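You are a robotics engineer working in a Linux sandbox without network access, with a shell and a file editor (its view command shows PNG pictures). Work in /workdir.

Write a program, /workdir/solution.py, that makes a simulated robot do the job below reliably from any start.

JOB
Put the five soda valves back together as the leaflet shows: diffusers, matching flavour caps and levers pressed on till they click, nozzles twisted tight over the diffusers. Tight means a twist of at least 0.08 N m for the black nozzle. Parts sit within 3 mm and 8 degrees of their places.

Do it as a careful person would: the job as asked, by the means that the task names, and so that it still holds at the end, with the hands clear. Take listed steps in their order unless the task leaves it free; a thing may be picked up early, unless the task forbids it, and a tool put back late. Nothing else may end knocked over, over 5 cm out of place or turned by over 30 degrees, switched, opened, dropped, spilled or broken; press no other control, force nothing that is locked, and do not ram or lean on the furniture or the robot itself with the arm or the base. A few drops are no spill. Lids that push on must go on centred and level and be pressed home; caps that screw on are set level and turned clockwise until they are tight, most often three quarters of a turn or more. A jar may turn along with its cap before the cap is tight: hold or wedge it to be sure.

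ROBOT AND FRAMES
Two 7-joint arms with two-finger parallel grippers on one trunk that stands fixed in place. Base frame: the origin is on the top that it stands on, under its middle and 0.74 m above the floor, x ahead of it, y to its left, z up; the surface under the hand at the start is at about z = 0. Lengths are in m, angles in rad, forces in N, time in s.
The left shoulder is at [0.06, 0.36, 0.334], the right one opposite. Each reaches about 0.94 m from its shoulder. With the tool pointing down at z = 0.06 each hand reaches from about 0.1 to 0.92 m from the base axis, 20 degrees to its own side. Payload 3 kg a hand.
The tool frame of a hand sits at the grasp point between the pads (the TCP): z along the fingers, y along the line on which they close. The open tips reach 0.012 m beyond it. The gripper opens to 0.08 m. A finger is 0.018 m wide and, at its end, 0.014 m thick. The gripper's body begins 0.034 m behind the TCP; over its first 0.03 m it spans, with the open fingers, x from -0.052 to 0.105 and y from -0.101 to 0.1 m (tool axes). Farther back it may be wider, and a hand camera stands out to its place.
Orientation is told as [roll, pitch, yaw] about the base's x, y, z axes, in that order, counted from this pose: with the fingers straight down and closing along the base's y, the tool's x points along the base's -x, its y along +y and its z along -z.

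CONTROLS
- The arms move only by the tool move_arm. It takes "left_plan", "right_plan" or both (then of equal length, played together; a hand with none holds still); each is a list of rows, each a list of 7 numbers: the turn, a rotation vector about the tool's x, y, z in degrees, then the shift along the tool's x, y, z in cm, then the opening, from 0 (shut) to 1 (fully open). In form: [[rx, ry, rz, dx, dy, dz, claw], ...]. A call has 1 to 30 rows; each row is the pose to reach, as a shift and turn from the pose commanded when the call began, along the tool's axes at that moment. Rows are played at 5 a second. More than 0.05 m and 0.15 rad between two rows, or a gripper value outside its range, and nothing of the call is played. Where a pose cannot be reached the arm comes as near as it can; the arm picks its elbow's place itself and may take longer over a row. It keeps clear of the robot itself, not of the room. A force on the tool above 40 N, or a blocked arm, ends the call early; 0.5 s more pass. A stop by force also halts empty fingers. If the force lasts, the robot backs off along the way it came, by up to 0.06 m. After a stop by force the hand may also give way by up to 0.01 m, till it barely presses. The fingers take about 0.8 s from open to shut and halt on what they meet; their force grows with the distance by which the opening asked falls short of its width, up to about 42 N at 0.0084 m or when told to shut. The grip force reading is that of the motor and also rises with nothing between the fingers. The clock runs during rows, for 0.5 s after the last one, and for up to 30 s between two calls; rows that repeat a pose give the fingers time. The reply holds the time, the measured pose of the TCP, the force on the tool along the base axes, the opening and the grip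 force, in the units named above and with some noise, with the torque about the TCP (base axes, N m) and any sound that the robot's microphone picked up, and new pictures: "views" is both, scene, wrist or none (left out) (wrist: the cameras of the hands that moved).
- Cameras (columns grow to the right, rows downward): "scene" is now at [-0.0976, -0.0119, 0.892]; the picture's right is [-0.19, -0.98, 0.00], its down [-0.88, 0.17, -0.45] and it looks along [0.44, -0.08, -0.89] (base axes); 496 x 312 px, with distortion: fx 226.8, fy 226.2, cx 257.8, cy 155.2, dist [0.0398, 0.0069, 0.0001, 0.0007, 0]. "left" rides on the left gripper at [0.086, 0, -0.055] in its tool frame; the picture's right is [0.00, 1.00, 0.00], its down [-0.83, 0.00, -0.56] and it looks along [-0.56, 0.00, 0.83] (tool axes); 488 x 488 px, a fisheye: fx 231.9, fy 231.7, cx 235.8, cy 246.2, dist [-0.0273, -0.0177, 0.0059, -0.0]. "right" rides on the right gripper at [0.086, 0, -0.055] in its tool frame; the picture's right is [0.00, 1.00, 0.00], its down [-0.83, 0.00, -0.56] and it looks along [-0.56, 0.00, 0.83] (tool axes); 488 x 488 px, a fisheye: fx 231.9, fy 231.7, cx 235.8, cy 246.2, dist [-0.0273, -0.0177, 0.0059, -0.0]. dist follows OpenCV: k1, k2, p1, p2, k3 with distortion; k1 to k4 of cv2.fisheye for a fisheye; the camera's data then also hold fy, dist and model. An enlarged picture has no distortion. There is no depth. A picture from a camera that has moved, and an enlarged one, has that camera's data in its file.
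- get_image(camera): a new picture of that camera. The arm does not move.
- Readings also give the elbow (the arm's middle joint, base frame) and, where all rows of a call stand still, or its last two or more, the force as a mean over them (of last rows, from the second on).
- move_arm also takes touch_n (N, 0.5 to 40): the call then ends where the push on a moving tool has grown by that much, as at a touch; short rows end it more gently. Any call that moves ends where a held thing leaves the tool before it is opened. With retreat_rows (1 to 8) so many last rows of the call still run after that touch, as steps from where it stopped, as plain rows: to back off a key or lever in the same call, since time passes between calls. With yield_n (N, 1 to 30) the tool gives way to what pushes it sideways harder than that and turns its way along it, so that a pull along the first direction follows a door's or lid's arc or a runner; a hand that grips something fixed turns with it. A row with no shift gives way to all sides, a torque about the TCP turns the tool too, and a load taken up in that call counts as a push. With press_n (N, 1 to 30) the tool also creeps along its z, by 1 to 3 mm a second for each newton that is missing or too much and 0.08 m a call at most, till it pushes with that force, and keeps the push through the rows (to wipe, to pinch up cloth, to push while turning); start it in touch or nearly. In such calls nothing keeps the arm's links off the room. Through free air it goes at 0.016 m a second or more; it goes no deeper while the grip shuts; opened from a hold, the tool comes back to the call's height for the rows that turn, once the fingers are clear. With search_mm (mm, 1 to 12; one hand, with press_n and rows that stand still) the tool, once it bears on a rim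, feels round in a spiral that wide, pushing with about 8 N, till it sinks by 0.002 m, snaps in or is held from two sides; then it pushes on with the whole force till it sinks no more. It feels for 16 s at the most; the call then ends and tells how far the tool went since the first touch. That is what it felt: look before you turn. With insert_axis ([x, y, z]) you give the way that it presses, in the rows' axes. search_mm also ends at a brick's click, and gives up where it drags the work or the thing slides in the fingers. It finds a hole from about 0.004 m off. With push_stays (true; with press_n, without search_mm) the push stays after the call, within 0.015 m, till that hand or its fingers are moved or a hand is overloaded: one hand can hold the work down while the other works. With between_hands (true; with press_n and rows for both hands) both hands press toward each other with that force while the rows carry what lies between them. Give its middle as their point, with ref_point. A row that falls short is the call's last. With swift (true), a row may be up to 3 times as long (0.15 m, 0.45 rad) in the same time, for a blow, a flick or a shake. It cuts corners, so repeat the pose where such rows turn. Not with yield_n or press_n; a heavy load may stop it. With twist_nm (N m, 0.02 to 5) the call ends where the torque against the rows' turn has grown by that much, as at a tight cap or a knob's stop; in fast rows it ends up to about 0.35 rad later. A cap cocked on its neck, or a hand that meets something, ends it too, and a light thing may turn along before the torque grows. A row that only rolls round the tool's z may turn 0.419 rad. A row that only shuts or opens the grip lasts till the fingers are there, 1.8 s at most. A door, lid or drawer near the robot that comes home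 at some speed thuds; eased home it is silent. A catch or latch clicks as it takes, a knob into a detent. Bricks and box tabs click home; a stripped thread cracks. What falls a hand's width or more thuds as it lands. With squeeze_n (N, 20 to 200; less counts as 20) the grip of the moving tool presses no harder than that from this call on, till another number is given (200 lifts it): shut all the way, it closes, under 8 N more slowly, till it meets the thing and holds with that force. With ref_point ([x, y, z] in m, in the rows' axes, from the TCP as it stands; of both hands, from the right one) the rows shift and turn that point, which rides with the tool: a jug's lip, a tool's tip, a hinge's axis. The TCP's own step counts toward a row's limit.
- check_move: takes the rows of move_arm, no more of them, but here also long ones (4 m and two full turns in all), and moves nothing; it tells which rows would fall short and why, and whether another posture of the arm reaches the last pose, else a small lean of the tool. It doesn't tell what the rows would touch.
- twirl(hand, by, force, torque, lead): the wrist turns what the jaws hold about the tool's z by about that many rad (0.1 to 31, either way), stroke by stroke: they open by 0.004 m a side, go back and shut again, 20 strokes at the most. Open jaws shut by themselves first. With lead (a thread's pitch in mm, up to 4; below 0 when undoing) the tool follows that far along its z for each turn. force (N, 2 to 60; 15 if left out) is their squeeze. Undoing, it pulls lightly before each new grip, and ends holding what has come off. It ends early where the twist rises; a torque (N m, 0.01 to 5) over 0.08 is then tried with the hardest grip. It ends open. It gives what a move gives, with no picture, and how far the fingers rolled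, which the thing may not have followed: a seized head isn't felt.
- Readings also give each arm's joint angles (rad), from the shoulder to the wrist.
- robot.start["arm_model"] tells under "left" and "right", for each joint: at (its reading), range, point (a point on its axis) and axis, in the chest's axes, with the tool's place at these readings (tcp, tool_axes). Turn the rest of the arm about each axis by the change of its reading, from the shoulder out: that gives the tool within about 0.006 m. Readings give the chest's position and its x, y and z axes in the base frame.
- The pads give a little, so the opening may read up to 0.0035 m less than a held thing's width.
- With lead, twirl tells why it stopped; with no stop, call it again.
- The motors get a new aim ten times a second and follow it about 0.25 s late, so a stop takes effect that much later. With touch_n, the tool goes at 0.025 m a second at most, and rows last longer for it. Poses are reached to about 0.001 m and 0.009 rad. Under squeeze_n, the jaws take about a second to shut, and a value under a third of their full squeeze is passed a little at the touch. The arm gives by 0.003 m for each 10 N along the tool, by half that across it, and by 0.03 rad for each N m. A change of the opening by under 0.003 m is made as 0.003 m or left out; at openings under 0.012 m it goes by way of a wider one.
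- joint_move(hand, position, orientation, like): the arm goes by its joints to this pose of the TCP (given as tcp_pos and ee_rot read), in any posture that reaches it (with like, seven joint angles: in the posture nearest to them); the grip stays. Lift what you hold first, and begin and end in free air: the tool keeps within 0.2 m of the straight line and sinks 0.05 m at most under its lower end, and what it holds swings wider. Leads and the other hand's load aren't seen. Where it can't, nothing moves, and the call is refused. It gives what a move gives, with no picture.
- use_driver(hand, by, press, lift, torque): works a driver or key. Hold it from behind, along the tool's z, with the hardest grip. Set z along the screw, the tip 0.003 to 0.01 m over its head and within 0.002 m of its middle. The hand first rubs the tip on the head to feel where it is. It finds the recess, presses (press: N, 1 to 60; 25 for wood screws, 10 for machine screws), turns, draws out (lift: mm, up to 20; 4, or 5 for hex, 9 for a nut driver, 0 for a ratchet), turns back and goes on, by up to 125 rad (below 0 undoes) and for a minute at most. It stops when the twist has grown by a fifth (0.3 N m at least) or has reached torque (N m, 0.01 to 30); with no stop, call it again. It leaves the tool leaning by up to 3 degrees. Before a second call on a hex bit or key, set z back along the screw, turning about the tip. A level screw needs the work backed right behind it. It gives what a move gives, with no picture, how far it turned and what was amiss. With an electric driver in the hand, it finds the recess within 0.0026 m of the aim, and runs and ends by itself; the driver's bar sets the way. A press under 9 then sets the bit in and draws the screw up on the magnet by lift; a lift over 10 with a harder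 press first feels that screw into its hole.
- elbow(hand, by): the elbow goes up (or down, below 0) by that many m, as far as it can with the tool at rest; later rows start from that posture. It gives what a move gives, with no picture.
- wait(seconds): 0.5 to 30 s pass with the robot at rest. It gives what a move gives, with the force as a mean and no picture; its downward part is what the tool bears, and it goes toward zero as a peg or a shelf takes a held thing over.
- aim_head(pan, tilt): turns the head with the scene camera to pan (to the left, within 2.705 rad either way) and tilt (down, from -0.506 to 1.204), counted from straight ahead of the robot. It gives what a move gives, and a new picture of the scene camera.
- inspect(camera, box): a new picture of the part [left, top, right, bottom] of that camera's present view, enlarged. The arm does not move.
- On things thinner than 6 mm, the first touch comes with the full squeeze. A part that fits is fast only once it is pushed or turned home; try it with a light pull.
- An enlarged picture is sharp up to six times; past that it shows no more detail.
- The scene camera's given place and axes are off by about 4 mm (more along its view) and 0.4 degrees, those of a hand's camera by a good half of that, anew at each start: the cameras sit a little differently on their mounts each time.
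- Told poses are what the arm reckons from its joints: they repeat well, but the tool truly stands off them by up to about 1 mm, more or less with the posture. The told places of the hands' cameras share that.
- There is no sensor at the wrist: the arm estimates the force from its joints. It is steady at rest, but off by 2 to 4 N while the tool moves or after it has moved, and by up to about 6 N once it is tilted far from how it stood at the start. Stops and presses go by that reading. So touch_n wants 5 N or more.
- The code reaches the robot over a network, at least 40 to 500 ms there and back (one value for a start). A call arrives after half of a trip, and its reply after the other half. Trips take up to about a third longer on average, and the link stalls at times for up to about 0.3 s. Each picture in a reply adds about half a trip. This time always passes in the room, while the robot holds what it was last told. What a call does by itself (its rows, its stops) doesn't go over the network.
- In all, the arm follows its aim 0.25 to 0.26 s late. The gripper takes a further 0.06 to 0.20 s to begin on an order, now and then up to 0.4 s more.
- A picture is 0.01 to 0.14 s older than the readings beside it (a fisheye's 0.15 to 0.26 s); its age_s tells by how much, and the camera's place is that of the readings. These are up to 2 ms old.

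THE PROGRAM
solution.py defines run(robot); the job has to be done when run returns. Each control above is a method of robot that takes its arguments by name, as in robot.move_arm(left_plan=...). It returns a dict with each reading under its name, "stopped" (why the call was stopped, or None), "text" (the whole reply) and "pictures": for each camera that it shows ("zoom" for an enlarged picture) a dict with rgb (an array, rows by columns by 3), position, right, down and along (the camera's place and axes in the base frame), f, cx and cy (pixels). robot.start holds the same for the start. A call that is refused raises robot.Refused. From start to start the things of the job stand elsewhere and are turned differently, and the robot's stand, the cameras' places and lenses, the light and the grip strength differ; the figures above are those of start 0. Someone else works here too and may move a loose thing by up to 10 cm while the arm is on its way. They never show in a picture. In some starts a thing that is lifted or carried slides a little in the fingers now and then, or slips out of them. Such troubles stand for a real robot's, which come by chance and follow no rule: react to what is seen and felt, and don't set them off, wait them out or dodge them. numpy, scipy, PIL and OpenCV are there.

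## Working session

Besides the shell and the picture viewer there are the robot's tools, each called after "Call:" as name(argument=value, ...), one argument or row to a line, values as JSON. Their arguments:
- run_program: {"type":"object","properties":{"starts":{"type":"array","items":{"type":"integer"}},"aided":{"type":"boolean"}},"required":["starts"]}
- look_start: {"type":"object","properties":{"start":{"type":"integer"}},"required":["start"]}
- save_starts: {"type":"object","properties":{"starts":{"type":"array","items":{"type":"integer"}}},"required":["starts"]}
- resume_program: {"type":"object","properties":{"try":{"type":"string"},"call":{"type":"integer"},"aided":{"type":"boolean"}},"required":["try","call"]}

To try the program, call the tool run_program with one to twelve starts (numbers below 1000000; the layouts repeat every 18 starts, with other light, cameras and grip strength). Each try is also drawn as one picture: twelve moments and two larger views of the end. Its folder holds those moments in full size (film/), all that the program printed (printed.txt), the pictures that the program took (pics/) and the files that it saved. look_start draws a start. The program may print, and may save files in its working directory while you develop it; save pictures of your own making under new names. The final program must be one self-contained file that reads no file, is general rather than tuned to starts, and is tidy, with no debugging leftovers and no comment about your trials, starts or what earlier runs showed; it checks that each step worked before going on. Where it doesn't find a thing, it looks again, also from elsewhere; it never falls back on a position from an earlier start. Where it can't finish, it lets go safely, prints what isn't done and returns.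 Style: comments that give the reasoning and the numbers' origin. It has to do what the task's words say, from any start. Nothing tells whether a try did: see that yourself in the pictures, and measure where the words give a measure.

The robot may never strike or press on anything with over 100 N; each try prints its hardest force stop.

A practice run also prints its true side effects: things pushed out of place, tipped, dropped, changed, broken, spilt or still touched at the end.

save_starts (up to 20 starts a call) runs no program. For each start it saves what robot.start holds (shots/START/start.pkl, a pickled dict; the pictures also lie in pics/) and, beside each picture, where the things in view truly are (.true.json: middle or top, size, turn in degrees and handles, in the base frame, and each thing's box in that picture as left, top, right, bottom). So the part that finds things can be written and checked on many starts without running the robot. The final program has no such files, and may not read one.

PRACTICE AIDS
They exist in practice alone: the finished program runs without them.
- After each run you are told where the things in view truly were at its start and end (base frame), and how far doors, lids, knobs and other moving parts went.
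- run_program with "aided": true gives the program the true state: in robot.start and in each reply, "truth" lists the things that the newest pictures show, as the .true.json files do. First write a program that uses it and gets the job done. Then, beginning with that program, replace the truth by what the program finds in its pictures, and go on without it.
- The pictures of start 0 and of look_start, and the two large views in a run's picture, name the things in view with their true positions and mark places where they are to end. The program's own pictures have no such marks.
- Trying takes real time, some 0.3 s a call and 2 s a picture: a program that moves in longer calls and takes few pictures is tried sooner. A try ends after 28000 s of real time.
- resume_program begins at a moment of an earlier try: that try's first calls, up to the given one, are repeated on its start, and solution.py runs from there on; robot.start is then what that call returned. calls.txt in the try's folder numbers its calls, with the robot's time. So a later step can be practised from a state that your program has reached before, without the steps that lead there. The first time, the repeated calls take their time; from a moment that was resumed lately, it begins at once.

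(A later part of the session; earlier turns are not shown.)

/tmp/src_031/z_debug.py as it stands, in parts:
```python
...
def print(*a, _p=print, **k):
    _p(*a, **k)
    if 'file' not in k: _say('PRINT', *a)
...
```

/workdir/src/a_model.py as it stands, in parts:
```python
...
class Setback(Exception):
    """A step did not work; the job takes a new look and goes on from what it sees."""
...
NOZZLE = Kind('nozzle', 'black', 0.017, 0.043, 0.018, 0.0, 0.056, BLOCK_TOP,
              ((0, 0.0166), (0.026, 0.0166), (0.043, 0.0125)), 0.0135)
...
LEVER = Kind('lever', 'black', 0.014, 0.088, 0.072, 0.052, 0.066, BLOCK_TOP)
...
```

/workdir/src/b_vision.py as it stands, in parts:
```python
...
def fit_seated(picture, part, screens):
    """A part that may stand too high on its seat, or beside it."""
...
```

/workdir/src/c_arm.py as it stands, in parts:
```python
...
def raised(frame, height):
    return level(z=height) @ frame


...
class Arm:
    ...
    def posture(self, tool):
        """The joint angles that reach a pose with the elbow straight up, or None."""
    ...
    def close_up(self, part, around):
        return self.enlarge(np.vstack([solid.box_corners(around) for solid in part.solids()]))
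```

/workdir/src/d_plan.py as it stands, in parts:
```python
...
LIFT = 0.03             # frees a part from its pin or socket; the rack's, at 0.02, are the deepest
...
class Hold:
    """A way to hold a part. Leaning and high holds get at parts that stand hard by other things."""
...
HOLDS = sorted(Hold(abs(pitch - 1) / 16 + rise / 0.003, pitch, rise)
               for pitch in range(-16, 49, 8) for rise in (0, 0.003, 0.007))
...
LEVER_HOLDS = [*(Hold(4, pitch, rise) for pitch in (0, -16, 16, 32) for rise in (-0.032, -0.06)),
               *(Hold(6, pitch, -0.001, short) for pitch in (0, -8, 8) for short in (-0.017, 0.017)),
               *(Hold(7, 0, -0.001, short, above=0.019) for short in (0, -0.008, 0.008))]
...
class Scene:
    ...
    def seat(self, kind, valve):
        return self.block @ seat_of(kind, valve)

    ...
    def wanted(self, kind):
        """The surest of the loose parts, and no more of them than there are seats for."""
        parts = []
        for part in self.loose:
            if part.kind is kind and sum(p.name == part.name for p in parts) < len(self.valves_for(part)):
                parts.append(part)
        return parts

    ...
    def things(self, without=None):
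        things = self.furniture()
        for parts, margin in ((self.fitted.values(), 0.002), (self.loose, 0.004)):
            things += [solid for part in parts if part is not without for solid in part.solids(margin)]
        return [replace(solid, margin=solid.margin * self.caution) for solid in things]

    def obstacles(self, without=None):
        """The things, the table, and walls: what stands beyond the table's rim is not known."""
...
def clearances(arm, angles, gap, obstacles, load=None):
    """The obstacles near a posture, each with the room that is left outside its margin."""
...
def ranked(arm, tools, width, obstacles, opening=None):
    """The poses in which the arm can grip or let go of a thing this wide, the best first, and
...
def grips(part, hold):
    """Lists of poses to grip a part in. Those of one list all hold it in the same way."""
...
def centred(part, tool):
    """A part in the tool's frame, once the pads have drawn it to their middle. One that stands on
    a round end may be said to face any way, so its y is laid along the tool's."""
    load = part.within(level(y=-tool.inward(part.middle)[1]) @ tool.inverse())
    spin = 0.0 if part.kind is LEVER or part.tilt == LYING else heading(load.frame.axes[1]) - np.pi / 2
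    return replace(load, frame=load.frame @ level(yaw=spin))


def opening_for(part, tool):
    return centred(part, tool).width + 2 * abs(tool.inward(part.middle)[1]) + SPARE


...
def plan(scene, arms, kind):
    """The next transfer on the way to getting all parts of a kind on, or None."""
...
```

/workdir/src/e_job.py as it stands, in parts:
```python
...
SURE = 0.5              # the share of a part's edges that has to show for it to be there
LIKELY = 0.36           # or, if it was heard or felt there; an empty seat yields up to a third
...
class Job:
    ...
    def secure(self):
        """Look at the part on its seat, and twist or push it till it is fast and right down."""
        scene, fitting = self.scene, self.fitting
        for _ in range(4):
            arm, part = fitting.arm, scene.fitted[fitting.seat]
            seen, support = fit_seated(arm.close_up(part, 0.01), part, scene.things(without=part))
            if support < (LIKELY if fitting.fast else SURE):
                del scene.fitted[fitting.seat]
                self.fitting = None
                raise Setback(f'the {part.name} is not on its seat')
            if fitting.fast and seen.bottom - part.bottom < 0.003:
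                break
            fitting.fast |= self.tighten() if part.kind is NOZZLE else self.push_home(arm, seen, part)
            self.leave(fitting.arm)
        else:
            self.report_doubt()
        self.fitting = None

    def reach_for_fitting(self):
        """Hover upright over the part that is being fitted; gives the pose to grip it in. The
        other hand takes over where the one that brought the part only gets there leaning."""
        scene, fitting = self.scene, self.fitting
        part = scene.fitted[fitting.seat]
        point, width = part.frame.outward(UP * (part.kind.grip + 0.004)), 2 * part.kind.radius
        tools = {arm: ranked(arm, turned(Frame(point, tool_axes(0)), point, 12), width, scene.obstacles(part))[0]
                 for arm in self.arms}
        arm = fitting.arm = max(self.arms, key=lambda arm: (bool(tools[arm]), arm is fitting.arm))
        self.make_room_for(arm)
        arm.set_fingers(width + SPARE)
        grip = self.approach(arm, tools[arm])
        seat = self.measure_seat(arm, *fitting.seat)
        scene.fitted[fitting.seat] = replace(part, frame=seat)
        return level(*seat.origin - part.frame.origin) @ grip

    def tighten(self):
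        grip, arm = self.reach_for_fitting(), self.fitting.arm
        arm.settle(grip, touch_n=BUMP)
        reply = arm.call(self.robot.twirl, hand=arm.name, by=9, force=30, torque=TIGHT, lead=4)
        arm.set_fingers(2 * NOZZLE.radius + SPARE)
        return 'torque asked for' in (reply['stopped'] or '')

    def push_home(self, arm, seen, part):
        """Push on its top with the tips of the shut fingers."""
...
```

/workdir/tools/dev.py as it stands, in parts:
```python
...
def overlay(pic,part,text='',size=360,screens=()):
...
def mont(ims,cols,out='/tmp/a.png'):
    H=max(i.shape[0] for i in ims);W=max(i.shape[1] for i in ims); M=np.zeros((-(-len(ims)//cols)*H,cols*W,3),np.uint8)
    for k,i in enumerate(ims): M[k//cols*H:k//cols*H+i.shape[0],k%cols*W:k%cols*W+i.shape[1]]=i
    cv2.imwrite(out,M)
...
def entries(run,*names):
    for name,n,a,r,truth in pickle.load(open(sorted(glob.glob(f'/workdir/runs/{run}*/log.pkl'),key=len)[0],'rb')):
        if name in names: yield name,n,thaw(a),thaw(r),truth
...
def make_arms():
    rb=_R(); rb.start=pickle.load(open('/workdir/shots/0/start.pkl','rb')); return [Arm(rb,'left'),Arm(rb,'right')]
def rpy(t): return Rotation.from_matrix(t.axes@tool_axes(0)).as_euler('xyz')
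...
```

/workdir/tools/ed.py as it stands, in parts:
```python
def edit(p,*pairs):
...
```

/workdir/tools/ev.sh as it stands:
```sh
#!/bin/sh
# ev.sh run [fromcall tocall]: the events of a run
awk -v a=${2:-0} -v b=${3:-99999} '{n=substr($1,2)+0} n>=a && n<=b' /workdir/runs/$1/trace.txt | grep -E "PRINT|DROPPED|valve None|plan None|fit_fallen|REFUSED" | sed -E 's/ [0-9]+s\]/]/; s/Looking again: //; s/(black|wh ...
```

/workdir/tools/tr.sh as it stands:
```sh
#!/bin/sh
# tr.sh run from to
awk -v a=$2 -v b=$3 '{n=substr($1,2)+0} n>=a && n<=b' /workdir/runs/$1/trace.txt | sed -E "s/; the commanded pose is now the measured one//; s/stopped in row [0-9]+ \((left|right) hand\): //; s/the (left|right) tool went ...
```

Call:
run_program(
  starts=[76,77,78,80,81,82,83,85,89,156],
  aided=true,
)

```text
start 76: the program ran to its end; ended at 2553 s after 1413 calls; force stops 0; side effects: none; picture: runs/033_start76/film.png
truly, at the start (base frame, m): white diffuser middle [0.64, 0.085, 0.011], turned -173.0 degrees; white diffuser middle [0.235, -0.093, 0.011], turned -102.0 degrees; white diffuser middle [0.193, 0.033, 0.011], turned -23.0 degrees; white diffuser middle [0.159, -0.061, 0.011], turned 81.0 degrees; white diffuser middle [0.483, -0.04, 0.011], turned 13.0 degrees; black nozzle middle [0.19, 0.125, 0.022], turned 0.0 degrees; black nozzle middle [0.11, -0.089, 0.022], turned 179.0 degrees; black nozzle middle [0.473, -0.12, 0.022], turned -60.0 degrees; black nozzle middle [0.462, 0.06, 0.022], turned -104.0 degrees; black nozzle middle [0.287, 0.117, 0.022], turned 132.0 degrees; brown flavour cap middle [0.586, -0.554, 0.009], turned -99.0 degrees; orange flavour cap middle [0.655, -0.473, 0.009], turned -107.0 degrees; blue flavour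 cap middle [0.263, -0.136, 0.009], turned 124.0 degrees; green flavour cap middle [0.272, -0.458, 0.009], turned -179.0 degrees; red flavour cap middle [0.215, -0.406, 0.009], turned -75.0 degrees; cup lever middle [0.425, -0.405, 0.05], turned -90.0 degrees
truly, at the end (base frame, m): white diffuser middle [0.365, -0.062, 0.067], turned -81.0 degrees; white diffuser middle [0.365, -0.13, 0.067], turned -91.0 degrees; white diffuser middle [0.365, -0.266, 0.067], turned -62.0 degrees; white diffuser middle [0.365, 0.006, 0.067], turned 61.0 degrees; white diffuser middle [0.365, -0.198, 0.067], turned 14.0 degrees; black nozzle middle [0.365, -0.266, 0.072], turned 150.0 degrees; black nozzle middle [0.365, -0.198, 0.072], turned -56.0 degrees; black nozzle middle [0.365, -0.062, 0.072], turned 63.0 degrees; black nozzle middle [0.365, -0.13, 0.072], turned -157.0 degrees; black nozzle middle [0.365, 0.006, 0.072], turned -37.0 degrees; brown flavour cap middle [0.313, 0.006, 0.059], turned -122.0 degrees; orange flavour cap middle [0.313, -0.062, 0.059], turned 169.0 degrees; blue flavour cap middle [0.313, -0.13, 0.059], turned 157.0 degrees; green flavour cap middle [0.313, -0.198, 0.059], turned 60.0 degrees; red flavour cap middle [0.313, -0.266, 0.059], turned 46.0 degrees; cup lever middle [0.417, 0.006, 0.094], turned -90.0 degrees
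Looking again: the left arm does not get there
Looking again: the black nozzle slipped out of the fingers
Looking again: the black nozzle is not where it was
Looking again: the black nozzle slipped out of the fingers
Looking again: the blue cap slipped out of the fingers
Looking again: the right arm does not get there
Looking again: the black lever slipped out of the fingers
Looking again: no lever is in view and in reach
Looking again: no lever is in view and in reach
Looking again: no lever is in view and in reach
Looking again: no lever is in view and in reach
Looking again: no lever is in view and in reach
Looking again: no lever is in view and in reach
Looking again: no lever is in view and in reach
Looking again: no lever is in view and in reach
Looking again: no lever is in view and in reach
Looking again: no lever is in view and in reach
Giving up: no lever is in view and in reach
Not done: the lever of the orange valve.
calls 1413 clock 2552.9 real 3371

start 77: the program ran to its end; ended at 1153 s after 762 calls; force stops 0; side effects: none; picture: runs/033_start77/film.png
truly, at the start (base frame, m): white diffuser middle [0.484, 0.051, 0.011], turned -58.0 degrees; white diffuser middle [0.263, 0.199, 0.011], turned 179.0 degrees; white diffuser middle [0.35, 0.261, 0.011], turned 47.0 degrees; white diffuser middle [0.162, 0.019, 0.011], turned 170.0 degrees; white diffuser middle [0.217, 0.306, 0.011], turned -89.0 degrees; black nozzle middle [0.187, -0.063, 0.022], turned -68.0 degrees; black nozzle middle [0.24, 0.378, 0.022], turned 179.0 degrees; black nozzle middle [0.51, -0.17, 0.022], turned 123.0 degrees; black nozzle middle [0.32, 0.364, 0.022], turned 67.0 degrees; black nozzle middle [0.453, 0.304, 0.022], turned -57.0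 degrees; brown flavour cap middle [0.437, -0.358, 0.009], turned 164.0 degrees; orange flavour cap middle [0.236, -0.151, 0.009], turned -136.0 degrees; blue flavour cap middle [0.543, -0.362, 0.009], turned -152.0 degrees; green flavour cap middle [0.18, -0.14, 0.009], turned -158.0 degrees; red flavour cap middle [0.191, -0.294, 0.009], turned 33.0 degrees; cup lever middle [0.425, -0.405, 0.05], turned -90.0 degrees
truly, at the end (base frame, m): white diffuser middle [0.365, -0.266, 0.067], turned 66.0 degrees; white diffuser middle [0.365, -0.198, 0.067], turned -21.0 degrees; black nozzle middle [0.365, -0.266, 0.072], turned 133.0 degrees; black nozzle middle [0.365, -0.198, 0.072], turned 20.0 degrees; black nozzle middle [0.365, -0.062, 0.072], turned 4.0 degrees; black nozzle middle [0.365, 0.006, 0.072], turned -163.0 degrees; black nozzle middle [0.365, -0.13, 0.072], turned -111.0 degrees; brown flavour cap middle [0.313, 0.006, 0.059], turned -120.0 degrees; orange flavour cap middle [0.313, -0.062, 0.059], turned -136.0 degrees; blue flavour cap middle [0.313, -0.13, 0.059], turned -151.0 degrees; green flavour cap middle [0.313, -0.198, 0.059], turned -159.0 degrees; red flavour cap middle [0.313, -0.266, 0.059], turned -168.0 degrees; cup lever middle [0.417, 0.006, 0.094], turned -90.0 degrees; cup lever middle [0.417, -0.13, 0.094], turned -90.0 degrees; cup lever middle [0.417, -0.062, 0.094], turned -90.0 degrees; cup lever middle [0.417, -0.198, 0.094], turned -90.0 degrees
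Looking again: no cap is in view and in reach
calls 762 clock 1153.3 real 1605

start 78: the program ran to its end; ended at 1280 s after 771 calls; force stops 0; side effects: none; picture: runs/033_start78/film.png
truly, at the start (base frame, m): white diffuser middle [0.477, 0.124, 0.011], turned 61.0 degrees; white diffuser middle [0.534, 0.225, 0.011], turned -135.0 degrees; white diffuser middle [0.461, 0.326, 0.011], turned -70.0 degrees; white diffuser middle [0.37, 0.297, 0.011], turned 67.0 degrees; black nozzle middle [0.279, 0.299, 0.022], turned 21.0 degrees; black nozzle middle [0.55, 0.284, 0.022], turned 112.0 degrees; black nozzle middle [0.467, 0.027, 0.022], turned 58.0 degrees; black nozzle middle [0.239, 0.172, 0.022], turned 107.0 degrees; black nozzle middle [0.26, 0.039, 0.022], turned -19.0 degrees; brown flavour cap middle [0.367, -0.325, 0.009], turned -102.0 degrees; orange flavour cap middle [0.237, -0.284, 0.009], turned -153.0 degrees; blue flavour cap middle [0.457, -0.512, 0.009], turned -55.0 degrees; green flavour cap middle [0.213, -0.093, 0.009], turned 134.0 degrees; cup lever middle [0.425, -0.305, 0.05], turned -90.0 degrees; cup lever middle [0.425, -0.365, 0.05], turned -90.0 degrees; cup lever middle [0.425, -0.425, 0.05], turned -90.0 degrees
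truly, at the end (base frame, m): white diffuser middle [0.365, 0.038, 0.067], turned -58.0 degrees; black nozzle middle [0.365, -0.166, 0.072], turned 151.0 degrees; black nozzle middle [0.365, 0.106, 0.072], turned -66.0 degrees; black nozzle middle [0.365, -0.098, 0.072], turned 178.0 degrees; black nozzle middle [0.365, -0.03, 0.072], turned 3.0 degrees; black nozzle middle [0.365, 0.038, 0.072], turned 104.0 degrees; brown flavour cap middle [0.313, 0.106, 0.059], turned -96.0 degrees; orange flavour cap middle [0.313, 0.038, 0.059], turned -116.0 degrees; blue flavour cap middle [0.313, -0.03, 0.059], turned -125.0 degrees; green flavour cap middle [0.313, -0.098, 0.059], turned 134.0 degrees; red flavour cap middle [0.313, -0.166, 0.059], turned -104.0 degrees; cup lever middle [0.417, -0.03, 0.094], turned -90.0 degrees; cup lever middle [0.417, -0.166, 0.094], turned -90.0 degrees; cup lever middle [0.417, 0.038, 0.094], turned -91.0 degrees; cup lever middle [0.417, 0.106, 0.094], turned -90.0 degrees; cup lever middle [0.417, -0.098, 0.094], turned -90.0 degrees
Looking again: the orange cap is not where it was
calls 771 clock 1280.1 real 1700

start 80: the program ran to its end; ended at 1194 s after 788 calls; force stops 0; side effects: none; picture: runs/033_start80/film.png
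truly, at the start (base frame, m): white diffuser middle [0.345, 0.349, 0.011], turned -127.0 degrees; white diffuser middle [0.467, 0.115, 0.011], turned 19.0 degrees; white diffuser middle [0.434, 0.249, 0.011], turned -22.0 degrees; white diffuser middle [0.451, 0.348, 0.011], turned 166.0 degrees; white diffuser middle [0.314, 0.39, 0.011], turned -128.0 degrees; black nozzle middle [0.31, 0.223, 0.022], turned -71.0 degrees; black nozzle middle [0.266, 0.153, 0.022], turned -77.0 degrees; black nozzle middle [0.49, -0.15, 0.022], turned -136.0 degrees; black nozzle middle [0.168, 0.168, 0.022], turned 29.0 degrees; black nozzle middle [0.442, 0.194, 0.022], turned 119.0 degrees; brown flavour cap middle [0.188, -0.055, 0.009], turned 39.0 degrees; orange flavour cap middle [0.26, -0.194, 0.009], turned 93.0 degrees; blue flavour cap middle [0.098, -0.231, 0.009], turned 24.0 degrees; green flavour cap middle [0.372, -0.485, 0.009], turned 97.0 degrees; red flavour cap middle [0.252, -0.072, 0.009], turned 140.0 degrees; cup lever middle [0.425, -0.305, 0.05], turned -90.0 degrees
truly, at the end (base frame, m): black nozzle middle [0.365, 0.106, 0.072], turned 81.0 degrees; black nozzle middle [0.365, -0.03, 0.072], turned 71.0 degrees; black nozzle middle [0.365, 0.038, 0.072], turned -173.0 degrees; black nozzle middle [0.365, -0.098, 0.072], turned 161.0 degrees; black nozzle middle [0.365, -0.166, 0.072], turned 61.0 degrees; brown flavour cap middle [0.313, 0.106, 0.059], turned 15.0 degrees; orange flavour cap middle [0.313, 0.038, 0.059], turned 108.0 degrees; blue flavour cap middle [0.313, -0.03, 0.059], turned 162.0 degrees; green flavour cap middle [0.313, -0.098, 0.059], turned 87.0 degrees; red flavour cap middle [0.313, -0.166, 0.059], turned 144.0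 degrees; cup lever middle [0.417, -0.098, 0.094], turned -91.0 degrees; cup lever middle [0.417, 0.106, 0.094], turned -90.0 degrees; cup lever middle [0.417, -0.03, 0.094], turned -91.0 degrees; cup lever middle [0.417, 0.038, 0.094], turned -90.0 degrees; cup lever middle [0.417, -0.166, 0.094], turned -90.0 degrees
calls 788 clock 1194.1 real 1588

start 81: the program ran to its end; ended at 1200 s after 783 calls; force stops 0; side effects: none; picture: runs/033_start81/film.png
truly, at the start (base frame, m): white diffuser middle [0.586, 0.243, 0.011], turned -104.0 degrees; white diffuser middle [0.223, 0.371, 0.011], turned -127.0 degrees; white diffuser middle [0.28, 0.372, 0.011], turned 150.0 degrees; white diffuser middle [0.301, 0.447, 0.011], turned 65.0 degrees; white diffuser middle [0.283, 0.511, 0.011], turned 135.0 degrees; black nozzle middle [0.379, 0.346, 0.022], turned -111.0 degrees; black nozzle middle [0.104, 0.122, 0.022], turned -154.0 degrees; black nozzle middle [0.476, 0.016, 0.022], turned -101.0 degrees; black nozzle middle [0.265, 0.12, 0.022], turned 47.0 degrees; black nozzle middle [0.357, 0.278, 0.022], turned -92.0 degrees; brown flavour cap middle [0.406, -0.252, 0.009], turned 47.0 degrees; orange flavour cap middle [0.194, -0.102, 0.009], turned -168.0 degrees; blue flavour cap middle [0.52, -0.274, 0.009], turned -65.0 degrees; green flavour cap middle [0.457, -0.213, 0.009], turned 19.0 degrees; red flavour cap middle [0.293, -0.313, 0.009], turned 100.0 degrees; cup lever middle [0.425, -0.305, 0.05], turned -90.0 degrees
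truly, at the end (base frame, m): white diffuser middle [0.365, 0.038, 0.067], turned -163.0 degrees; black nozzle middle [0.365, 0.106, 0.072], turned 3.0 degrees; black nozzle middle [0.365, -0.098, 0.072], turned 101.0 degrees; black nozzle middle [0.365, 0.038, 0.072], turned 140.0 degrees; black nozzle middle [0.365, -0.03, 0.072], turned -89.0 degrees; black nozzle middle [0.365, -0.166, 0.072], turned 60.0 degrees; brown flavour cap middle [0.313, 0.106, 0.059], turned 132.0 degrees; orange flavour cap middle [0.313, 0.038, 0.059], turned -168.0 degrees; blue flavour cap middle [0.313, -0.03, 0.059], turned 111.0 degrees; green flavour cap middle [0.313, -0.098, 0.059], turned 88.0 degrees; red flavour cap middle [0.313, -0.166, 0.059], turned 86.0 degrees; cup lever middle [0.417, 0.106, 0.094], turned -90.0 degrees; cup lever middle [0.417, 0.038, 0.094], turned -89.0 degrees; cup lever middle [0.417, -0.166, 0.094], turned -90.0 degrees; cup lever middle [0.417, -0.098, 0.094], turned -91.0 degrees; cup lever middle [0.417, -0.03, 0.094], turned -90.0 degrees
Looking again: the black nozzle slipped out of the fingers
Looking again: the blue cap is not where it was
calls 783 clock 1200.0 real 1624

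start 82: the program ran to its end; ended at 1570 s after 997 calls; force stops 0; side effects: none; picture: runs/033_start82/film.png
truly, at the start (base frame, m): white diffuser middle [0.294, 0.441, 0.011], turned -16.0 degrees; white diffuser middle [0.472, 0.543, 0.011], turned 139.0 degrees; white diffuser middle [0.249, 0.308, 0.011], turned 72.0 degrees; white diffuser middle [0.234, 0.216, 0.011], turned 45.0 degrees; white diffuser middle [0.546, 0.152, 0.011], turned -118.0 degrees; black nozzle middle [0.334, 0.496, 0.022], turned -29.0 degrees; black nozzle middle [0.492, 0.041, 0.022], turned 107.0 degrees; black nozzle middle [0.214, 0.382, 0.022], turned 0.0 degrees; black nozzle middle [0.506, 0.285, 0.022], turned -113.0 degrees; black nozzle middle [0.576, 0.444, 0.022], turned -15.0 degrees; brown flavour cap middle [0.497, -0.022, 0.009], turned 7.0 degrees; orange flavour cap middle [0.359, -0.217, 0.009], turned -12.0 degrees; blue flavour cap middle [0.243, -0.341, 0.009], turned -127.0 degrees; green flavour cap middle [0.213, -0.262, 0.009], turned 36.0 degrees; red flavour cap middle [0.486, -0.378, 0.009], turned 26.0 degrees; cup lever middle [0.425, -0.205, 0.05], turned -90.0 degrees
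truly, at the end (base frame, m): white diffuser middle [0.365, 0.002, 0.067], turned 119.0 degrees; white diffuser middle [0.365, 0.07, 0.067], turned 122.0 degrees; white diffuser middle [0.365, -0.066, 0.067], turned 46.0 degrees; black nozzle middle [0.365, 0.07, 0.072], turned -178.0 degrees; black nozzle middle [0.365, 0.138, 0.072], turned -161.0 degrees; black nozzle middle [0.365, 0.002, 0.072], turned -140.0 degrees; black nozzle middle [0.365, 0.206, 0.072], turned 95.0 degrees; black nozzle middle [0.365, -0.066, 0.072], turned -161.0 degrees; brown flavour cap middle [0.313, 0.206, 0.059], turned -30.0 degrees; orange flavour cap middle [0.313, 0.138, 0.059], turned -26.0 degrees; blue flavour cap middle [0.313, 0.07, 0.059], turned 36.0 degrees; green flavour cap middle [0.313, 0.002, 0.059], turned -129.0 degrees; red flavour cap middle [0.313, -0.066, 0.059], turned -60.0 degrees; cup lever middle [0.417, 0.07, 0.094], turned -90.0 degrees; cup lever middle [0.417, 0.206, 0.094], turned -90.0 degrees; cup lever middle [0.417, 0.002, 0.094], turned -90.0 degrees
Looking again: the black nozzle has slid to the very tips of the fingers
Looking again: the black nozzle is not on its seat
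Looking again: the black nozzle is not where it was
Looking again: the black nozzle is not where it was
Looking again: the black nozzle is not where it was
Looking again: the black nozzle is not where it was
Looking again: the black nozzle is not where it was
Looking again: the black nozzle is not where it was
Looking again: the black nozzle is not where it was
Looking again: the orange cap is not where it was
calls 997 clock 1570.1 real 2185

start 83: the program ran to its end; ended at 1220 s after 720 calls; force stops 0; side effects: none; picture: runs/033_start83/film.png
truly, at the start (base frame, m): white diffuser middle [0.385, 0.278, 0.011], turned 155.0 degrees; white diffuser middle [0.259, 0.275, 0.011], turned 110.0 degrees; white diffuser middle [0.303, 0.547, 0.011], turned 126.0 degrees; white diffuser middle [0.506, 0.113, 0.011], turned -95.0 degrees; black nozzle middle [0.408, 0.37, 0.022], turned 156.0 degrees; black nozzle middle [0.23, 0.427, 0.022], turned -78.0 degrees; black nozzle middle [0.565, 0.465, 0.022], turned -160.0 degrees; black nozzle middle [0.48, 0.282, 0.022], turned 88.0 degrees; black nozzle middle [0.504, 0.027, 0.022], turned 137.0 degrees; brown flavour cap middle [0.498, -0.083, 0.009], turned -147.0 degrees; orange flavour cap middle [0.116, -0.179, 0.009], turned -9.0 degrees; blue flavour cap middle [0.369, -0.148, 0.009], turned -98.0 degrees; green flavour cap middle [0.24, -0.095, 0.009], turned 54.0 degrees; red flavour cap middle [0.541, -0.256, 0.009], turned 112.0 degrees; cup lever middle [0.425, -0.205, 0.05], turned -90.0 degrees; cup lever middle [0.425, -0.265, 0.05], turned -90.0 degrees
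truly, at the end (base frame, m): white diffuser middle [0.365, 0.002, 0.067], turned 121.0 degrees; black nozzle middle [0.365, 0.206, 0.072], turned -54.0 degrees; black nozzle middle [0.365, 0.002, 0.072], turned 103.0 degrees; black nozzle middle [0.365, -0.066, 0.072], turned 50.0 degrees; black nozzle middle [0.365, 0.07, 0.072], turned -147.0 degrees; black nozzle middle [0.365, 0.138, 0.072], turned -107.0 degrees; brown flavour cap middle [0.313, 0.206, 0.059], turned -171.0 degrees; orange flavour cap middle [0.313, 0.138, 0.059], turned 142.0 degrees; blue flavour cap middle [0.313, 0.07, 0.059], turned 163.0 degrees; green flavour cap middle [0.313, 0.002, 0.059], turned 63.0 degrees; red flavour cap middle [0.313, -0.066, 0.059], turned -47.0 degrees; cup lever middle [0.417, 0.07, 0.094], turned -90.0 degrees; cup lever middle [0.417, 0.206, 0.094], turned -90.0 degrees; cup lever middle [0.417, 0.002, 0.094], turned -90.0 degrees; cup lever middle [0.417, -0.066, 0.094], turned -91.0 degrees; cup lever middle [0.417, 0.138, 0.094], turned -90.0 degrees
calls 720 clock 1219.5 real 1524

start 85: the program ran to its end; ended at 1552 s after 923 calls; force stops 1, the hardest at 40 N; side effects: none; picture: runs/033_start85/film.png
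truly, at the start (base frame, m): white diffuser middle [0.322, 0.353, 0.011], turned 62.0 degrees; white diffuser middle [0.535, 0.291, 0.011], turned 20.0 degrees; white diffuser middle [0.29, 0.413, 0.011], turned 58.0 degrees; white diffuser middle [0.444, 0.52, 0.011], turned 137.0 degrees; white diffuser middle [0.256, 0.32, 0.011], turned 139.0 degrees; black nozzle middle [0.46, 0.215, 0.022], turned 0.0 degrees; black nozzle middle [0.591, 0.494, 0.022], turned -114.0 degrees; black nozzle middle [0.204, 0.489, 0.022], turned -122.0 degrees; black nozzle middle [0.466, 0.097, 0.022], turned 146.0 degrees; black nozzle middle [0.376, 0.431, 0.022], turned 153.0 degrees; brown flavour cap middle [0.629, -0.224, 0.009], turned 16.0 degrees; orange flavour cap middle [0.158, -0.276, 0.009], turned 29.0 degrees; blue flavour cap middle [0.352, -0.274, 0.009], turned 138.0 degrees; green flavour cap middle [0.231, -0.406, 0.009], turned 82.0 degrees; red flavour cap middle [0.145, -0.022, 0.009], turned -144.0 degrees; cup lever middle [0.425, -0.205, 0.05], turned -90.0 degrees
truly, at the end (base frame, m): white diffuser middle [0.365, -0.066, 0.067], turned 13.0 degrees; black nozzle middle [0.365, 0.002, 0.072], turned -44.0 degrees; black nozzle middle [0.365, -0.066, 0.072], turned 98.0 degrees; black nozzle middle [0.365, 0.138, 0.072], turned -134.0 degrees; black nozzle middle [0.365, 0.07, 0.072], turned -2.0 degrees; black nozzle middle [0.365, 0.206, 0.072], turned 4.0 degrees; brown flavour cap middle [0.313, 0.206, 0.059], turned -74.0 degrees; orange flavour cap middle [0.313, 0.138, 0.059], turned -104.0 degrees; blue flavour cap middle [0.313, 0.07, 0.059], turned 138.0 degrees; green flavour cap middle [0.313, 0.002, 0.059], turned -127.0 degrees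; red flavour cap middle [0.313, -0.066, 0.059], turned -159.0 degrees; cup lever middle [0.417, 0.07, 0.094], turned -90.0 degrees; cup lever middle [0.417, 0.206, 0.094], turned -90.0 degrees; cup lever middle [0.417, 0.138, 0.094], turned -90.0 degrees; cup lever middle [0.417, -0.066, 0.094], turned -90.0 degrees; cup lever middle [0.417, 0.002, 0.094], turned -90.0 degrees
Looking again: the left arm does not get there
Looking again: the right arm does not get there
Looking again: the left arm does not get there
calls 923 clock 1551.9 real 1865

start 89: the program ran to its end; ended at 1200 s after 748 calls; force stops 0; side effects: none; picture: runs/033_start89/film.png
truly, at the start (base frame, m): white diffuser middle [0.531, 0.439, 0.011], turned -53.0 degrees; white diffuser middle [0.473, 0.197, 0.011], turned 98.0 degrees; white diffuser middle [0.349, 0.411, 0.011], turned 148.0 degrees; white diffuser middle [0.208, 0.026, 0.011], turned -41.0 degrees; white diffuser middle [0.472, 0.326, 0.011], turned -103.0 degrees; black nozzle middle [0.271, 0.425, 0.022], turned -60.0 degrees; black nozzle middle [0.44, 0.139, 0.022], turned -100.0 degrees; black nozzle middle [0.266, 0.311, 0.022], turned 176.0 degrees; black nozzle middle [0.389, 0.348, 0.022], turned -170.0 degrees; black nozzle middle [0.375, 0.288, 0.022], turned 57.0 degrees; brown flavour cap middle [0.087, -0.058, 0.009], turned 143.0 degrees; orange flavour cap middle [0.379, -0.482, 0.009], turned 146.0 degrees; blue flavour cap middle [0.194, -0.06, 0.009], turned -165.0 degrees; green flavour cap middle [0.282, -0.416, 0.009], turned 177.0 degrees; red flavour cap middle [0.05, -0.213, 0.009], turned 3.0 degrees; cup lever middle [0.375, -0.255, 0.05], turned -90.0 degrees
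truly, at the end (base frame, m): white diffuser middle [0.315, -0.116, 0.067], turned -54.0 degrees; white diffuser middle [0.315, 0.088, 0.067], turned 99.0 degrees; white diffuser middle [0.315, -0.048, 0.067], turned 168.0 degrees; white diffuser middle [0.315, 0.02, 0.067], turned 140.0 degrees; black nozzle middle [0.315, -0.048, 0.072], turned 120.0 degrees; black nozzle middle [0.315, 0.02, 0.072], turned 101.0 degrees; black nozzle middle [0.315, 0.088, 0.072], turned 97.0 degrees; black nozzle middle [0.315, 0.156, 0.072], turned -19.0 degrees; black nozzle middle [0.315, -0.116, 0.072], turned -133.0 degrees; brown flavour cap middle [0.263, 0.156, 0.059], turned -32.0 degrees; orange flavour cap middle [0.263, 0.088, 0.059], turned 99.0 degrees; blue flavour cap middle [0.263, 0.02, 0.059], turned -174.0 degrees; green flavour cap middle [0.263, -0.048, 0.059], turned -42.0 degrees; red flavour cap middle [0.263, -0.116, 0.059], turned 134.0 degrees; cup lever middle [0.367, -0.048, 0.094], turned -90.0 degrees; cup lever middle [0.367, -0.116, 0.094], turned -90.0 degrees
calls 748 clock 1200.4 real 1640

start 156: the program ran to its end; ended at 1259 s after 765 calls; force stops 0; side effects: none; picture: runs/033_start156/film.png
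truly, at the start (base frame, m): white diffuser middle [0.544, 0.048, 0.011], turned 13.0 degrees; white diffuser middle [0.411, 0.08, 0.011], turned 124.0 degrees; white diffuser middle [0.223, 0.004, 0.011], turned -86.0 degrees; white diffuser middle [0.56, 0.297, 0.011], turned 69.0 degrees; white diffuser middle [0.244, 0.245, 0.011], turned 159.0 degrees; black nozzle middle [0.342, 0.208, 0.022], turned -92.0 degrees; black nozzle middle [0.198, -0.056, 0.022], turned -92.0 degrees; black nozzle middle [0.269, -0.057, 0.022], turned 25.0 degrees; black nozzle middle [0.456, 0.218, 0.022], turned -1.0 degrees; black nozzle middle [0.651, 0.14, 0.022], turned 8.0 degrees; brown flavour cap middle [0.3, -0.455, 0.009], turned -92.0 degrees; orange flavour cap middle [0.2, -0.195, 0.009], turned -133.0 degrees; blue flavour cap middle [0.274, -0.312, 0.009], turned -175.0 degrees; red flavour cap middle [0.497, -0.573, 0.009], turned 130.0 degrees; cup lever middle [0.425, -0.405, 0.05], turned -90.0 degrees; cup lever middle [0.425, -0.465, 0.05], turned -90.0 degrees
truly, at the end (base frame, m): black nozzle middle [0.365, 0.006, 0.072], turned 119.0 degrees; black nozzle middle [0.365, -0.198, 0.072], turned 19.0 degrees; black nozzle middle [0.365, -0.062, 0.072], turned -96.0 degrees; black nozzle middle [0.365, -0.266, 0.072], turned -150.0 degrees; black nozzle middle [0.365, -0.13, 0.072], turned 177.0 degrees; brown flavour cap middle [0.313, 0.006, 0.059], turned 72.0 degrees; orange flavour cap middle [0.313, -0.062, 0.059], turned 35.0 degrees; blue flavour cap middle [0.313, -0.13, 0.059], turned 175.0 degrees; green flavour cap middle [0.313, -0.198, 0.059], turned 59.0 degrees; red flavour cap middle [0.313, -0.266, 0.059], turned -126.0 degrees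; cup lever middle [0.417, -0.062, 0.094], turned -90.0 degrees; cup lever middle [0.417, -0.266, 0.094], turned -90.0 degrees; cup lever middle [0.417, 0.006, 0.094], turned -90.0 degrees; cup lever middle [0.417, -0.198, 0.094], turned -89.0 degrees; cup lever middle [0.417, -0.13, 0.094], turned -90.0 degrees
calls 765 clock 1258.6 real 1596
```

```bash
cd /workdir; W=150 tools/ev.sh 033_start76 900 1200 | grep -v REFUSED | head -16; for r in 82 77 85; do echo == $r; W=150 tools/ev.sh 033_start$r | grep -v REFUSED | head -26; done; grep -n "40 N" runs/033_start85/trace.txt | cut -c1-220
```

```text
[956] PRINT the right arm does not get there
[1120] PRINT the lever slipped out of the fingers
[1136] fit_fallen lever [0.522 -0.086 0.003] sup 1.00 axis [0.09 1. 0. ] vs truth [103. 85.1 -90.2] tilt 0
[1136] plan None
[1136] PRINT no lever is in view and in reach
[1168] plan None
[1168] PRINT no lever is in view and in reach
[1195] plan None
[1195] PRINT no lever is in view and in reach
== 82
[357] PRINT the nozzle has slid to the very tips of the fingers
[447] PRINT the nozzle is not on its seat
[462] fit_fallen nozzle [0.364 0.006 0.071] sup 0.43 axis [0. -0. -1.] vs truth [-0.8 4. -2.5] tilt 0 nozzle
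[462] PRINT the nozzle is not where it was
[476] fit_fallen nozzle [0.363 -0.009 0.067 ] sup 0.50 axis [-0. 1. 0.] vs truth [-2. -11.6 -7. ] tilt 0 nozzle
[476] PRINT the nozzle is not where it was
[491] fit_fallen nozzle [0.382 0.027 0.067 ] sup 0.34 axis [0.97 0.25 0. ] vs truth [17.9 25.2 -7. ] tilt 0 nozzle
[491] PRINT the nozzle is not where it was
[506] fit_fallen nozzle [0.348 0.001 0.067 ] sup 0.36 axis [1. -0.01 0. ] vs truth [-16.6 -0.5 -7. ] tilt 0 nozzle
[506] PRINT the nozzle is not where it was
[521] fit_fallen nozzle [0.370 0.005 0.067 ] sup 0.40 axis [0. 1. 0.] vs truth [5.6 3.1 -7. ] tilt 0 nozzle
[521] PRINT the nozzle is not where it was
[535] fit_fallen nozzle [0.382 -0.041 0.067 ] sup 0.43 axis [0.96 0.26 0. ] vs truth [17.5 24.9 -5. ] tilt 0 nozzle
[535] PRINT the nozzle is not where it was
[572] fit_fallen nozzle [0.364 0.007 0.071] sup 0.48 axis [0. -0. -1.] vs truth [-0.9 5.1 -2.5] tilt 0 nozzle
[572] PRINT the nozzle is not where it was
[586] fit_fallen nozzle [0.362 -0.009 0.067 ] sup 0.52 axis [-0.25 -0.97 0. ] vs truth [-2.9 -11.8 -7. ] tilt 0 nozzle
[586] plan nozzle [0.362 -0.009] right to [0.618 -0.428 0.017 ] grips 1 pitch 0 cost 20.88
[592] fit_fallen nozzle [0.365 0.001 0.071] sup 0.56 axis [0. 0. 1.] vs truth [0.2 -0.3 -2.5] tilt 0 nozzle
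[592] plan nozzle [0.365 0.001] right to [0.64 -0.428 0. ] grips 27 pitch 0 cost 1.46
[597] fit_fallen nozzle [0.367 0.005 0.067 ] sup 0.59 axis [-0.57 -0.82 0. ] vs truth [2.4 3.2 -7. ] tilt 0 nozzle
[597] plan nozzle [0.367 0.005] right to [0.632 -0.428 0.005] grips 1 pitch -8 cost 12.16
[602] fit_fallen nozzle [0.367 0.005 0.071] sup 0.59 axis [0. 0. 1.] vs truth [2.1 3. -2.5] tilt 0 nozzle
[602] plan nozzle [0.367 0.005 ] right to [0.64 -0.428 0. ] grips 23 pitch 0 cost 1.54
[607] fit_fallen nozzle [0.367 0.005 0.067 ] sup 0.52 axis [-0.59 -0.8 0. ] vs truth [2.1 3. -7. ] tilt 0 nozzle
[607] plan nozzle [0.367 0.005 ] right to [0.632 -0.428 0.005] grips 1 pitch -8 cost 12.18
== 77
[545] plan None
[545] PRINT no cap is in view and in reach
[762] PRINT calls 762 clock 1153.3 real 1605
== 85
[83] fit_fallen nozzle [0.204 0.489 0.021] sup 0.92 axis [0. 0. 1.] vs truth [0.5 0.6 -0.5] tilt 0 nozzle
[89] fit_fallen nozzle [0.592 0.494 0.021] sup 0.87 axis [0. 0. 1.] vs truth [1.3 0.5 -0.5] tilt 0 nozzle
[623] PRINT the left arm does not get there
[681] PRINT the right arm does not get there
[703] PRINT the left arm does not get there
[713] plan orange cap [0.16 -0.276] left to [0.54 0.552 0. ] grips 10 pitch 56 cost 7.30
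[923] PRINT calls 923 clock 1551.9 real 1865
252:[323 540s]    . twirl l {'by': 9, 'force': 30, 'torque': 0.22, 'lead': 4} [0.3645, 0.2058, 0.0698] [0.002, 0.0, -2.684] [-0.4, 0.1, 2.3] 0.0333 j3 0.466 el 0.641 ['stopped: the force on the tool passed its limit at 4
```

```bash
cd /workdir; W=330 tools/tr.sh 033_start85 321 336 | grep -v "wait\|joint" | cut -c1-420; echo; W=200 tools/tr.sh 033_start82 437 447 | grep -v "wait\|joint";  cat > /tmp/t7.py <<'E'
exec(open('/workdir/tools/dev.py').read())
ims=[]
for run,ns in (('033_start82',(447,462,592)),('033_start76',(1136,))):
  for name,n,a,r,truth in entries(run,'fit_seated','fit_fallen'):
    if n in ns:
        ims.append(overlay(a[0],r[0],str(n),size=330,screens=a[2]))
mont(ims,4,'/tmp/a.png')
e=[e for e in entries('033_start76','plan')][-1]; print(e[2][0].leaflet, e[2][0].block.origin)
E
python /tmp/t7.py
```

```text
[321 529s] fit_block [0.02 0.02 0.  ] 0.1s
[322 533s] . move_ l {'touch_n': 12} [0.3662 0.206 0.0726] [-0.002 -0.002 0.522] [0.4 0.8 1.9] 0.0442 j3 0.04  
[323 540s] . twirl l {'by': 9 'force': 30 'torque': 0.22 'lead': 4} [0.3645 0.2058 0.0698] [0.002 0.0 -2.684] [-0.4 0.1 2.3] 0.0333 j3 0.466 ['stopped: the force on the tool passed its limit at 40 N (the readings are from after the stop)' 'fingers rolled: 2.88' 'strokes: 2'] the force on the tool passed its limit at 40 N (the re
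[324 542s] . move_ l  [0.3645 0.2058 0.0698] [0.002 0.0 -2.684] [0.2 0.5 2.4] 0.0442 j3 0.466  
[325 544s] . move_ l  [0.3646 0.2057 0.1347] [0.002 0.0 -2.684] [0.7 0.2 0.4] 0.0442 j3 0.559  
[326 544s] fit_seated black nozzle [0.366  0.2061 0.0719] sup 0.86 moved [-0. 0. 0.2] axis [0. 0. 1.] vs truth [ 1. 0.1 -0.1] tilt 0 black nozzle 0.2s
[327 545s] . move_ l  [0.3647 0.2058 0.1346] [0.002 0.0 -2.684] [0.6 0.1 0.5] 0.0442 j3 0.559  
[334 556s] fit_block [ 0.12  0.06 -0.05] 0.1s
[335 560s] . move_ l {'touch_n': 12} [0.3657 0.2066 0.0719] [-0.002 0.0 0.518] [-0.1 -0.3 1.7] 0.0442 j3 0.003  
[336 561s] . move_ l {'touch_n': 12} [0.3656 0.2057 0.0727] [-0.002 0.0 0.527] [0.3 0.4 1.9] 0.0442 j3 0.003  

[439 655s] fit_block [-0.51  0.1 0.62] 0.1s
[440 655s] fit_held black nozzle [0.3873 0.0023 0.1277] sup 0.95 moved [ 0.  -0.6  0. ] axis [-0.01 -0. 1.  ] vs truth [ 0.3 -0.7 -0.3] tilt 0 black nozzle 0.4s
[441 659s] . move_ l {'touch_n': 12} [0.3652 0.0007 0.1031] [0.0 0.702 0.003] [4.5 -1.7 -0.7] 0.033 j3 0.035  
[442 661s] . move_ l {'touch_n': 12} [0.3635 0.0017 0.0793] [0.0 0.702 0.003] [2.6 -1.1 -0.8] 0.033 j3 0.04  
[443 662s] . move_ l {'touch_n': 12} [0.3639 0.0017 0.0804] [0.0 0.693 0.004] [1.5 -0.9 -1.4] 0.033 j3 0.038  
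[444 664s] . move_ l {'press_n': 6} [0.3647 0.0018 0.071] [-0.002 0.693 0.004] [3.0 -1.2 5.1] 0.033 j3 0.04  
[445 666s] . move_ l  [0.3647 0.0018 0.0709] [-0.002 0.693 0.004] [2.8 -2.8 -0.7] 0.044 j3 0.04  
[446 667s] . move_ l  [0.3867 0.0025 0.1255] [-0.002 0.693 0.004] [1.0 0.2 -1.1] 0.044 j3 0.03  
[447 667s] fit_seated black nozzle [0.3642 0.0014 0.0768] sup 0.45 moved [0.  0.2 4.5] axis [0. 0. 1.] vs truth [-0.8 -0.6  2.8] tilt 0 black nozzle 0.3s
[447 667s] PRINT Looking again: the black nozzle is not on its seat
Frame(origin=array([ 0.538, -0.172,  0.   ]), axes=array([[ 1., -0.,  0.],
       [ 0.,  1.,  0.],
       [ 0.,  0.,  1.]])) [ 0.365  -0.1296  0.    ]
```

View /tmp/a.png

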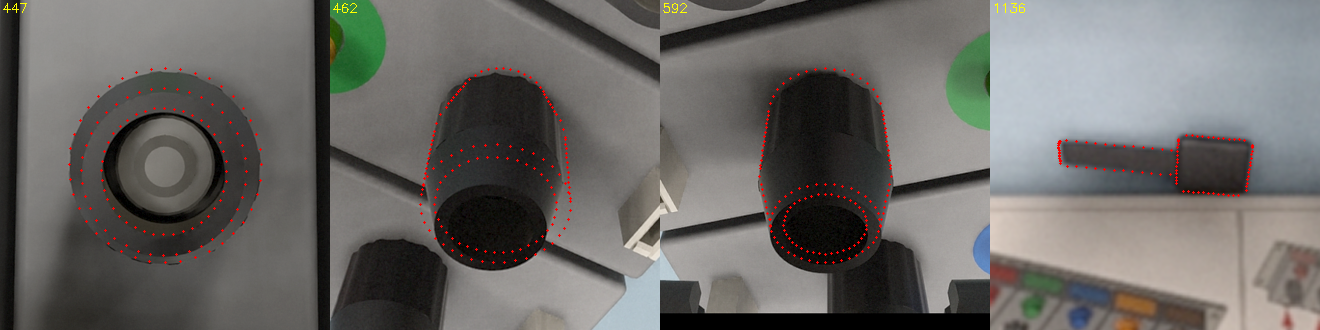

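```bash
cd /workdir/tools && python3 - <<'E'
from ed import edit
edit('e_job.py',
'''            arm, part = fitting.arm, scene.fitted[fitting.seat]
            seen, support = fit_seated(arm.close_up(part, 0.01), part, scene.things(without=part))
            if support < (LIKELY if fitting.fast else SURE):
                del scene.fitted[fitting.seat]
                self.fitting = None
                raise Setback(f'the {part.name} is not on its seat')
            if fitting.fast and seen.bottom - part.bottom < 0.003:
                break
            fitting.fast |= self.tighten() if part.kind is NOZZLE else self.push_home(arm, seen, part)
''','''            seen = self.look_at_fitting()
            part = scene.fitted[fitting.seat]
            if fitting.fast and seen.bottom - part.bottom < 0.003:
                break
            fitting.fast |= self.tighten() if part.kind is NOZZLE else self.push_home(fitting.arm, seen, part)
''',
'''    def reach_for_fitting(self):
''','''    def look_at_fitting(self):
        """The part as it stands on its seat. If it does not show, the hand looks from elsewhere."""
        scene, fitting = self.scene, self.fitting
        for again in (False, True):
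            if again:
                self.reach_for_fitting()
            part = scene.fitted[fitting.seat]
            seen, support = fit_seated(fitting.arm.close_up(part, 0.01), part, scene.things(without=part))
            if support >= (LIKELY if fitting.fast else SURE):
                return seen
        del scene.fitted[fitting.seat]
        self.fitting = None
        raise Setback(f'the {part.name} is not on its seat')

    def reach_for_fitting(self):
''')
edit('d_plan.py',
'''for pitch in (0, -8, 8) for short in (-0.017, 0.017)),''','''for pitch in range(-16, 41, 8) for short in (-0.017, 0.017)),''')
E
cd ..; cat > /tmp/t5.py <<'E'
exec(open('/workdir/tools/dev.py').read())
e=[e for e in entries('033_start76','plan') if e[1]>=1136][0]; sc=e[2][0]; arms=make_arms()
print([(k[0].name,k[1]) for k in sc.fitted if k[0] is LEVER])
part=sc.wanted(LEVER)[0]
for c in (1,0.5,0.25):
    sc.caution=c; t0=time.time(); ob=sc.obstacles(part)
    ok=[]
    for h in [Hold(6,p,-0.001,s) for p in range(-32,57,8) for s in (-0.021,-0.019,-0.017,-0.015,-0.013,0.013,0.015,0.017,0.019,0.021)]+HOLDS+LEVER_HOLDS:
        for tools in grips(part,h):
            for arm in arms:
                if ranked(arm,tools,centred(part,tools[0]).width,ob,opening_for(part,tools[0]))[0]: ok.append((h.pitch,h.short,h.rise,arm.name[0],tools[0].origin.round(3),round(rpy(tools[0])[2],1)))
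    print(c,ok)
    t=plan(sc,arms,e[2][2]); print(t and (t.arm.name,round(t.cost,1),t.grips[0].origin,rpy(t.grips[0]),t.target.origin,opening_for(t.part,t.grips[0])),round(time.time()-t0))
E
python /tmp/t5.py
```

```text
[('lever', 0), ('lever', 2), ('lever', 4), ('lever', 1)]
1 []
None 8
0.5 []
None 7
0.25 [(0, -0.021, -0.001, 'l', array([ 0.502, -0.084,  0.014]), np.float64(-0.1)), (0, -0.021, -0.001, 'r', array([ 0.502, -0.084,  0.014]), np.float64(-0.1)), (0, -0.019, -0.001, 'l', array([ 0.504, -0.084,  0.014]), np.float64(-0.1)), (0, -0.019, -0.001, 'r', array([ 0.504, -0.084,  0.014]), np.float64(-0.1))]
None 9
```

```bash
cd /workdir; cat > /tmp/t9.py <<'E'
exec(open('/workdir/tools/dev.py').read())
e=[e for e in entries('033_start76','plan') if e[1]>=1136][0]; sc=e[2][0]; arms=make_arms(); part=sc.wanted(LEVER)[0]; sc.caution=0.25; ob=sc.obstacles(part); arm=arms[1]
for p in (-16,-8,-4,0,8,16,24,32,40):
  for tools in grips(part,Hold(6,p,-0.001,-0.017))+grips(part,Hold(6,p,-0.001,0.017)):
    t=tools[0]
    if t.origin[0]>0.51 or arm.posture(t) is None: continue
    print(p,t.origin.round(3),round(rpy(t)[2],1),[[(s.frame.origin.round(2).tolist(),round(r*1000)) for s,r in clearances(arm,arm.posture(q),0.044,ob) if r<0] for q in (t,raised(t,LIFT))])
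E
python /tmp/t9.py
```

```text
-16 [ 0.506 -0.084  0.017] 3.0 [[([0.61, -0.17, 0.14], -8), ([0.65, -0.17, 0.04], -41), ([0.66, -0.17, 0.09], -6)], [([0.61, -0.17, 0.14], -8), ([0.65, -0.17, 0.04], -24), ([0.66, -0.17, 0.09], -6)]]
-8 [ 0.506 -0.084  0.016] 3.0 [[([0.61, -0.17, 0.14], -8), ([0.65, -0.17, 0.04], -29)], [([0.61, -0.17, 0.14], -8), ([0.65, -0.17, 0.04], -11)]]
-4 [ 0.506 -0.084  0.015] -0.1 [[([0.42, -0.06, 0.03], -3)], []]
-4 [ 0.506 -0.084  0.015] 3.0 [[([0.61, -0.17, 0.14], -8), ([0.65, -0.17, 0.04], -26)], [([0.61, -0.17, 0.14], -8), ([0.65, -0.17, 0.04], -4)]]
0 [ 0.506 -0.084  0.014] -0.1 [[([0.42, -0.06, 0.03], -2)], []]
0 [ 0.506 -0.084  0.014] 3.0 [[([0.61, -0.17, 0.14], -8), ([0.65, -0.17, 0.04], -19)], [([0.61, -0.17, 0.14], -8)]]
8 [ 0.506 -0.084  0.016] -0.1 [[([0.61, -0.17, 0.14], -5)], []]
16 [ 0.506 -0.084  0.017] -0.1 [[([0.61, -0.17, 0.14], -8)], [([0.61, -0.17, 0.14], 0)]]
```

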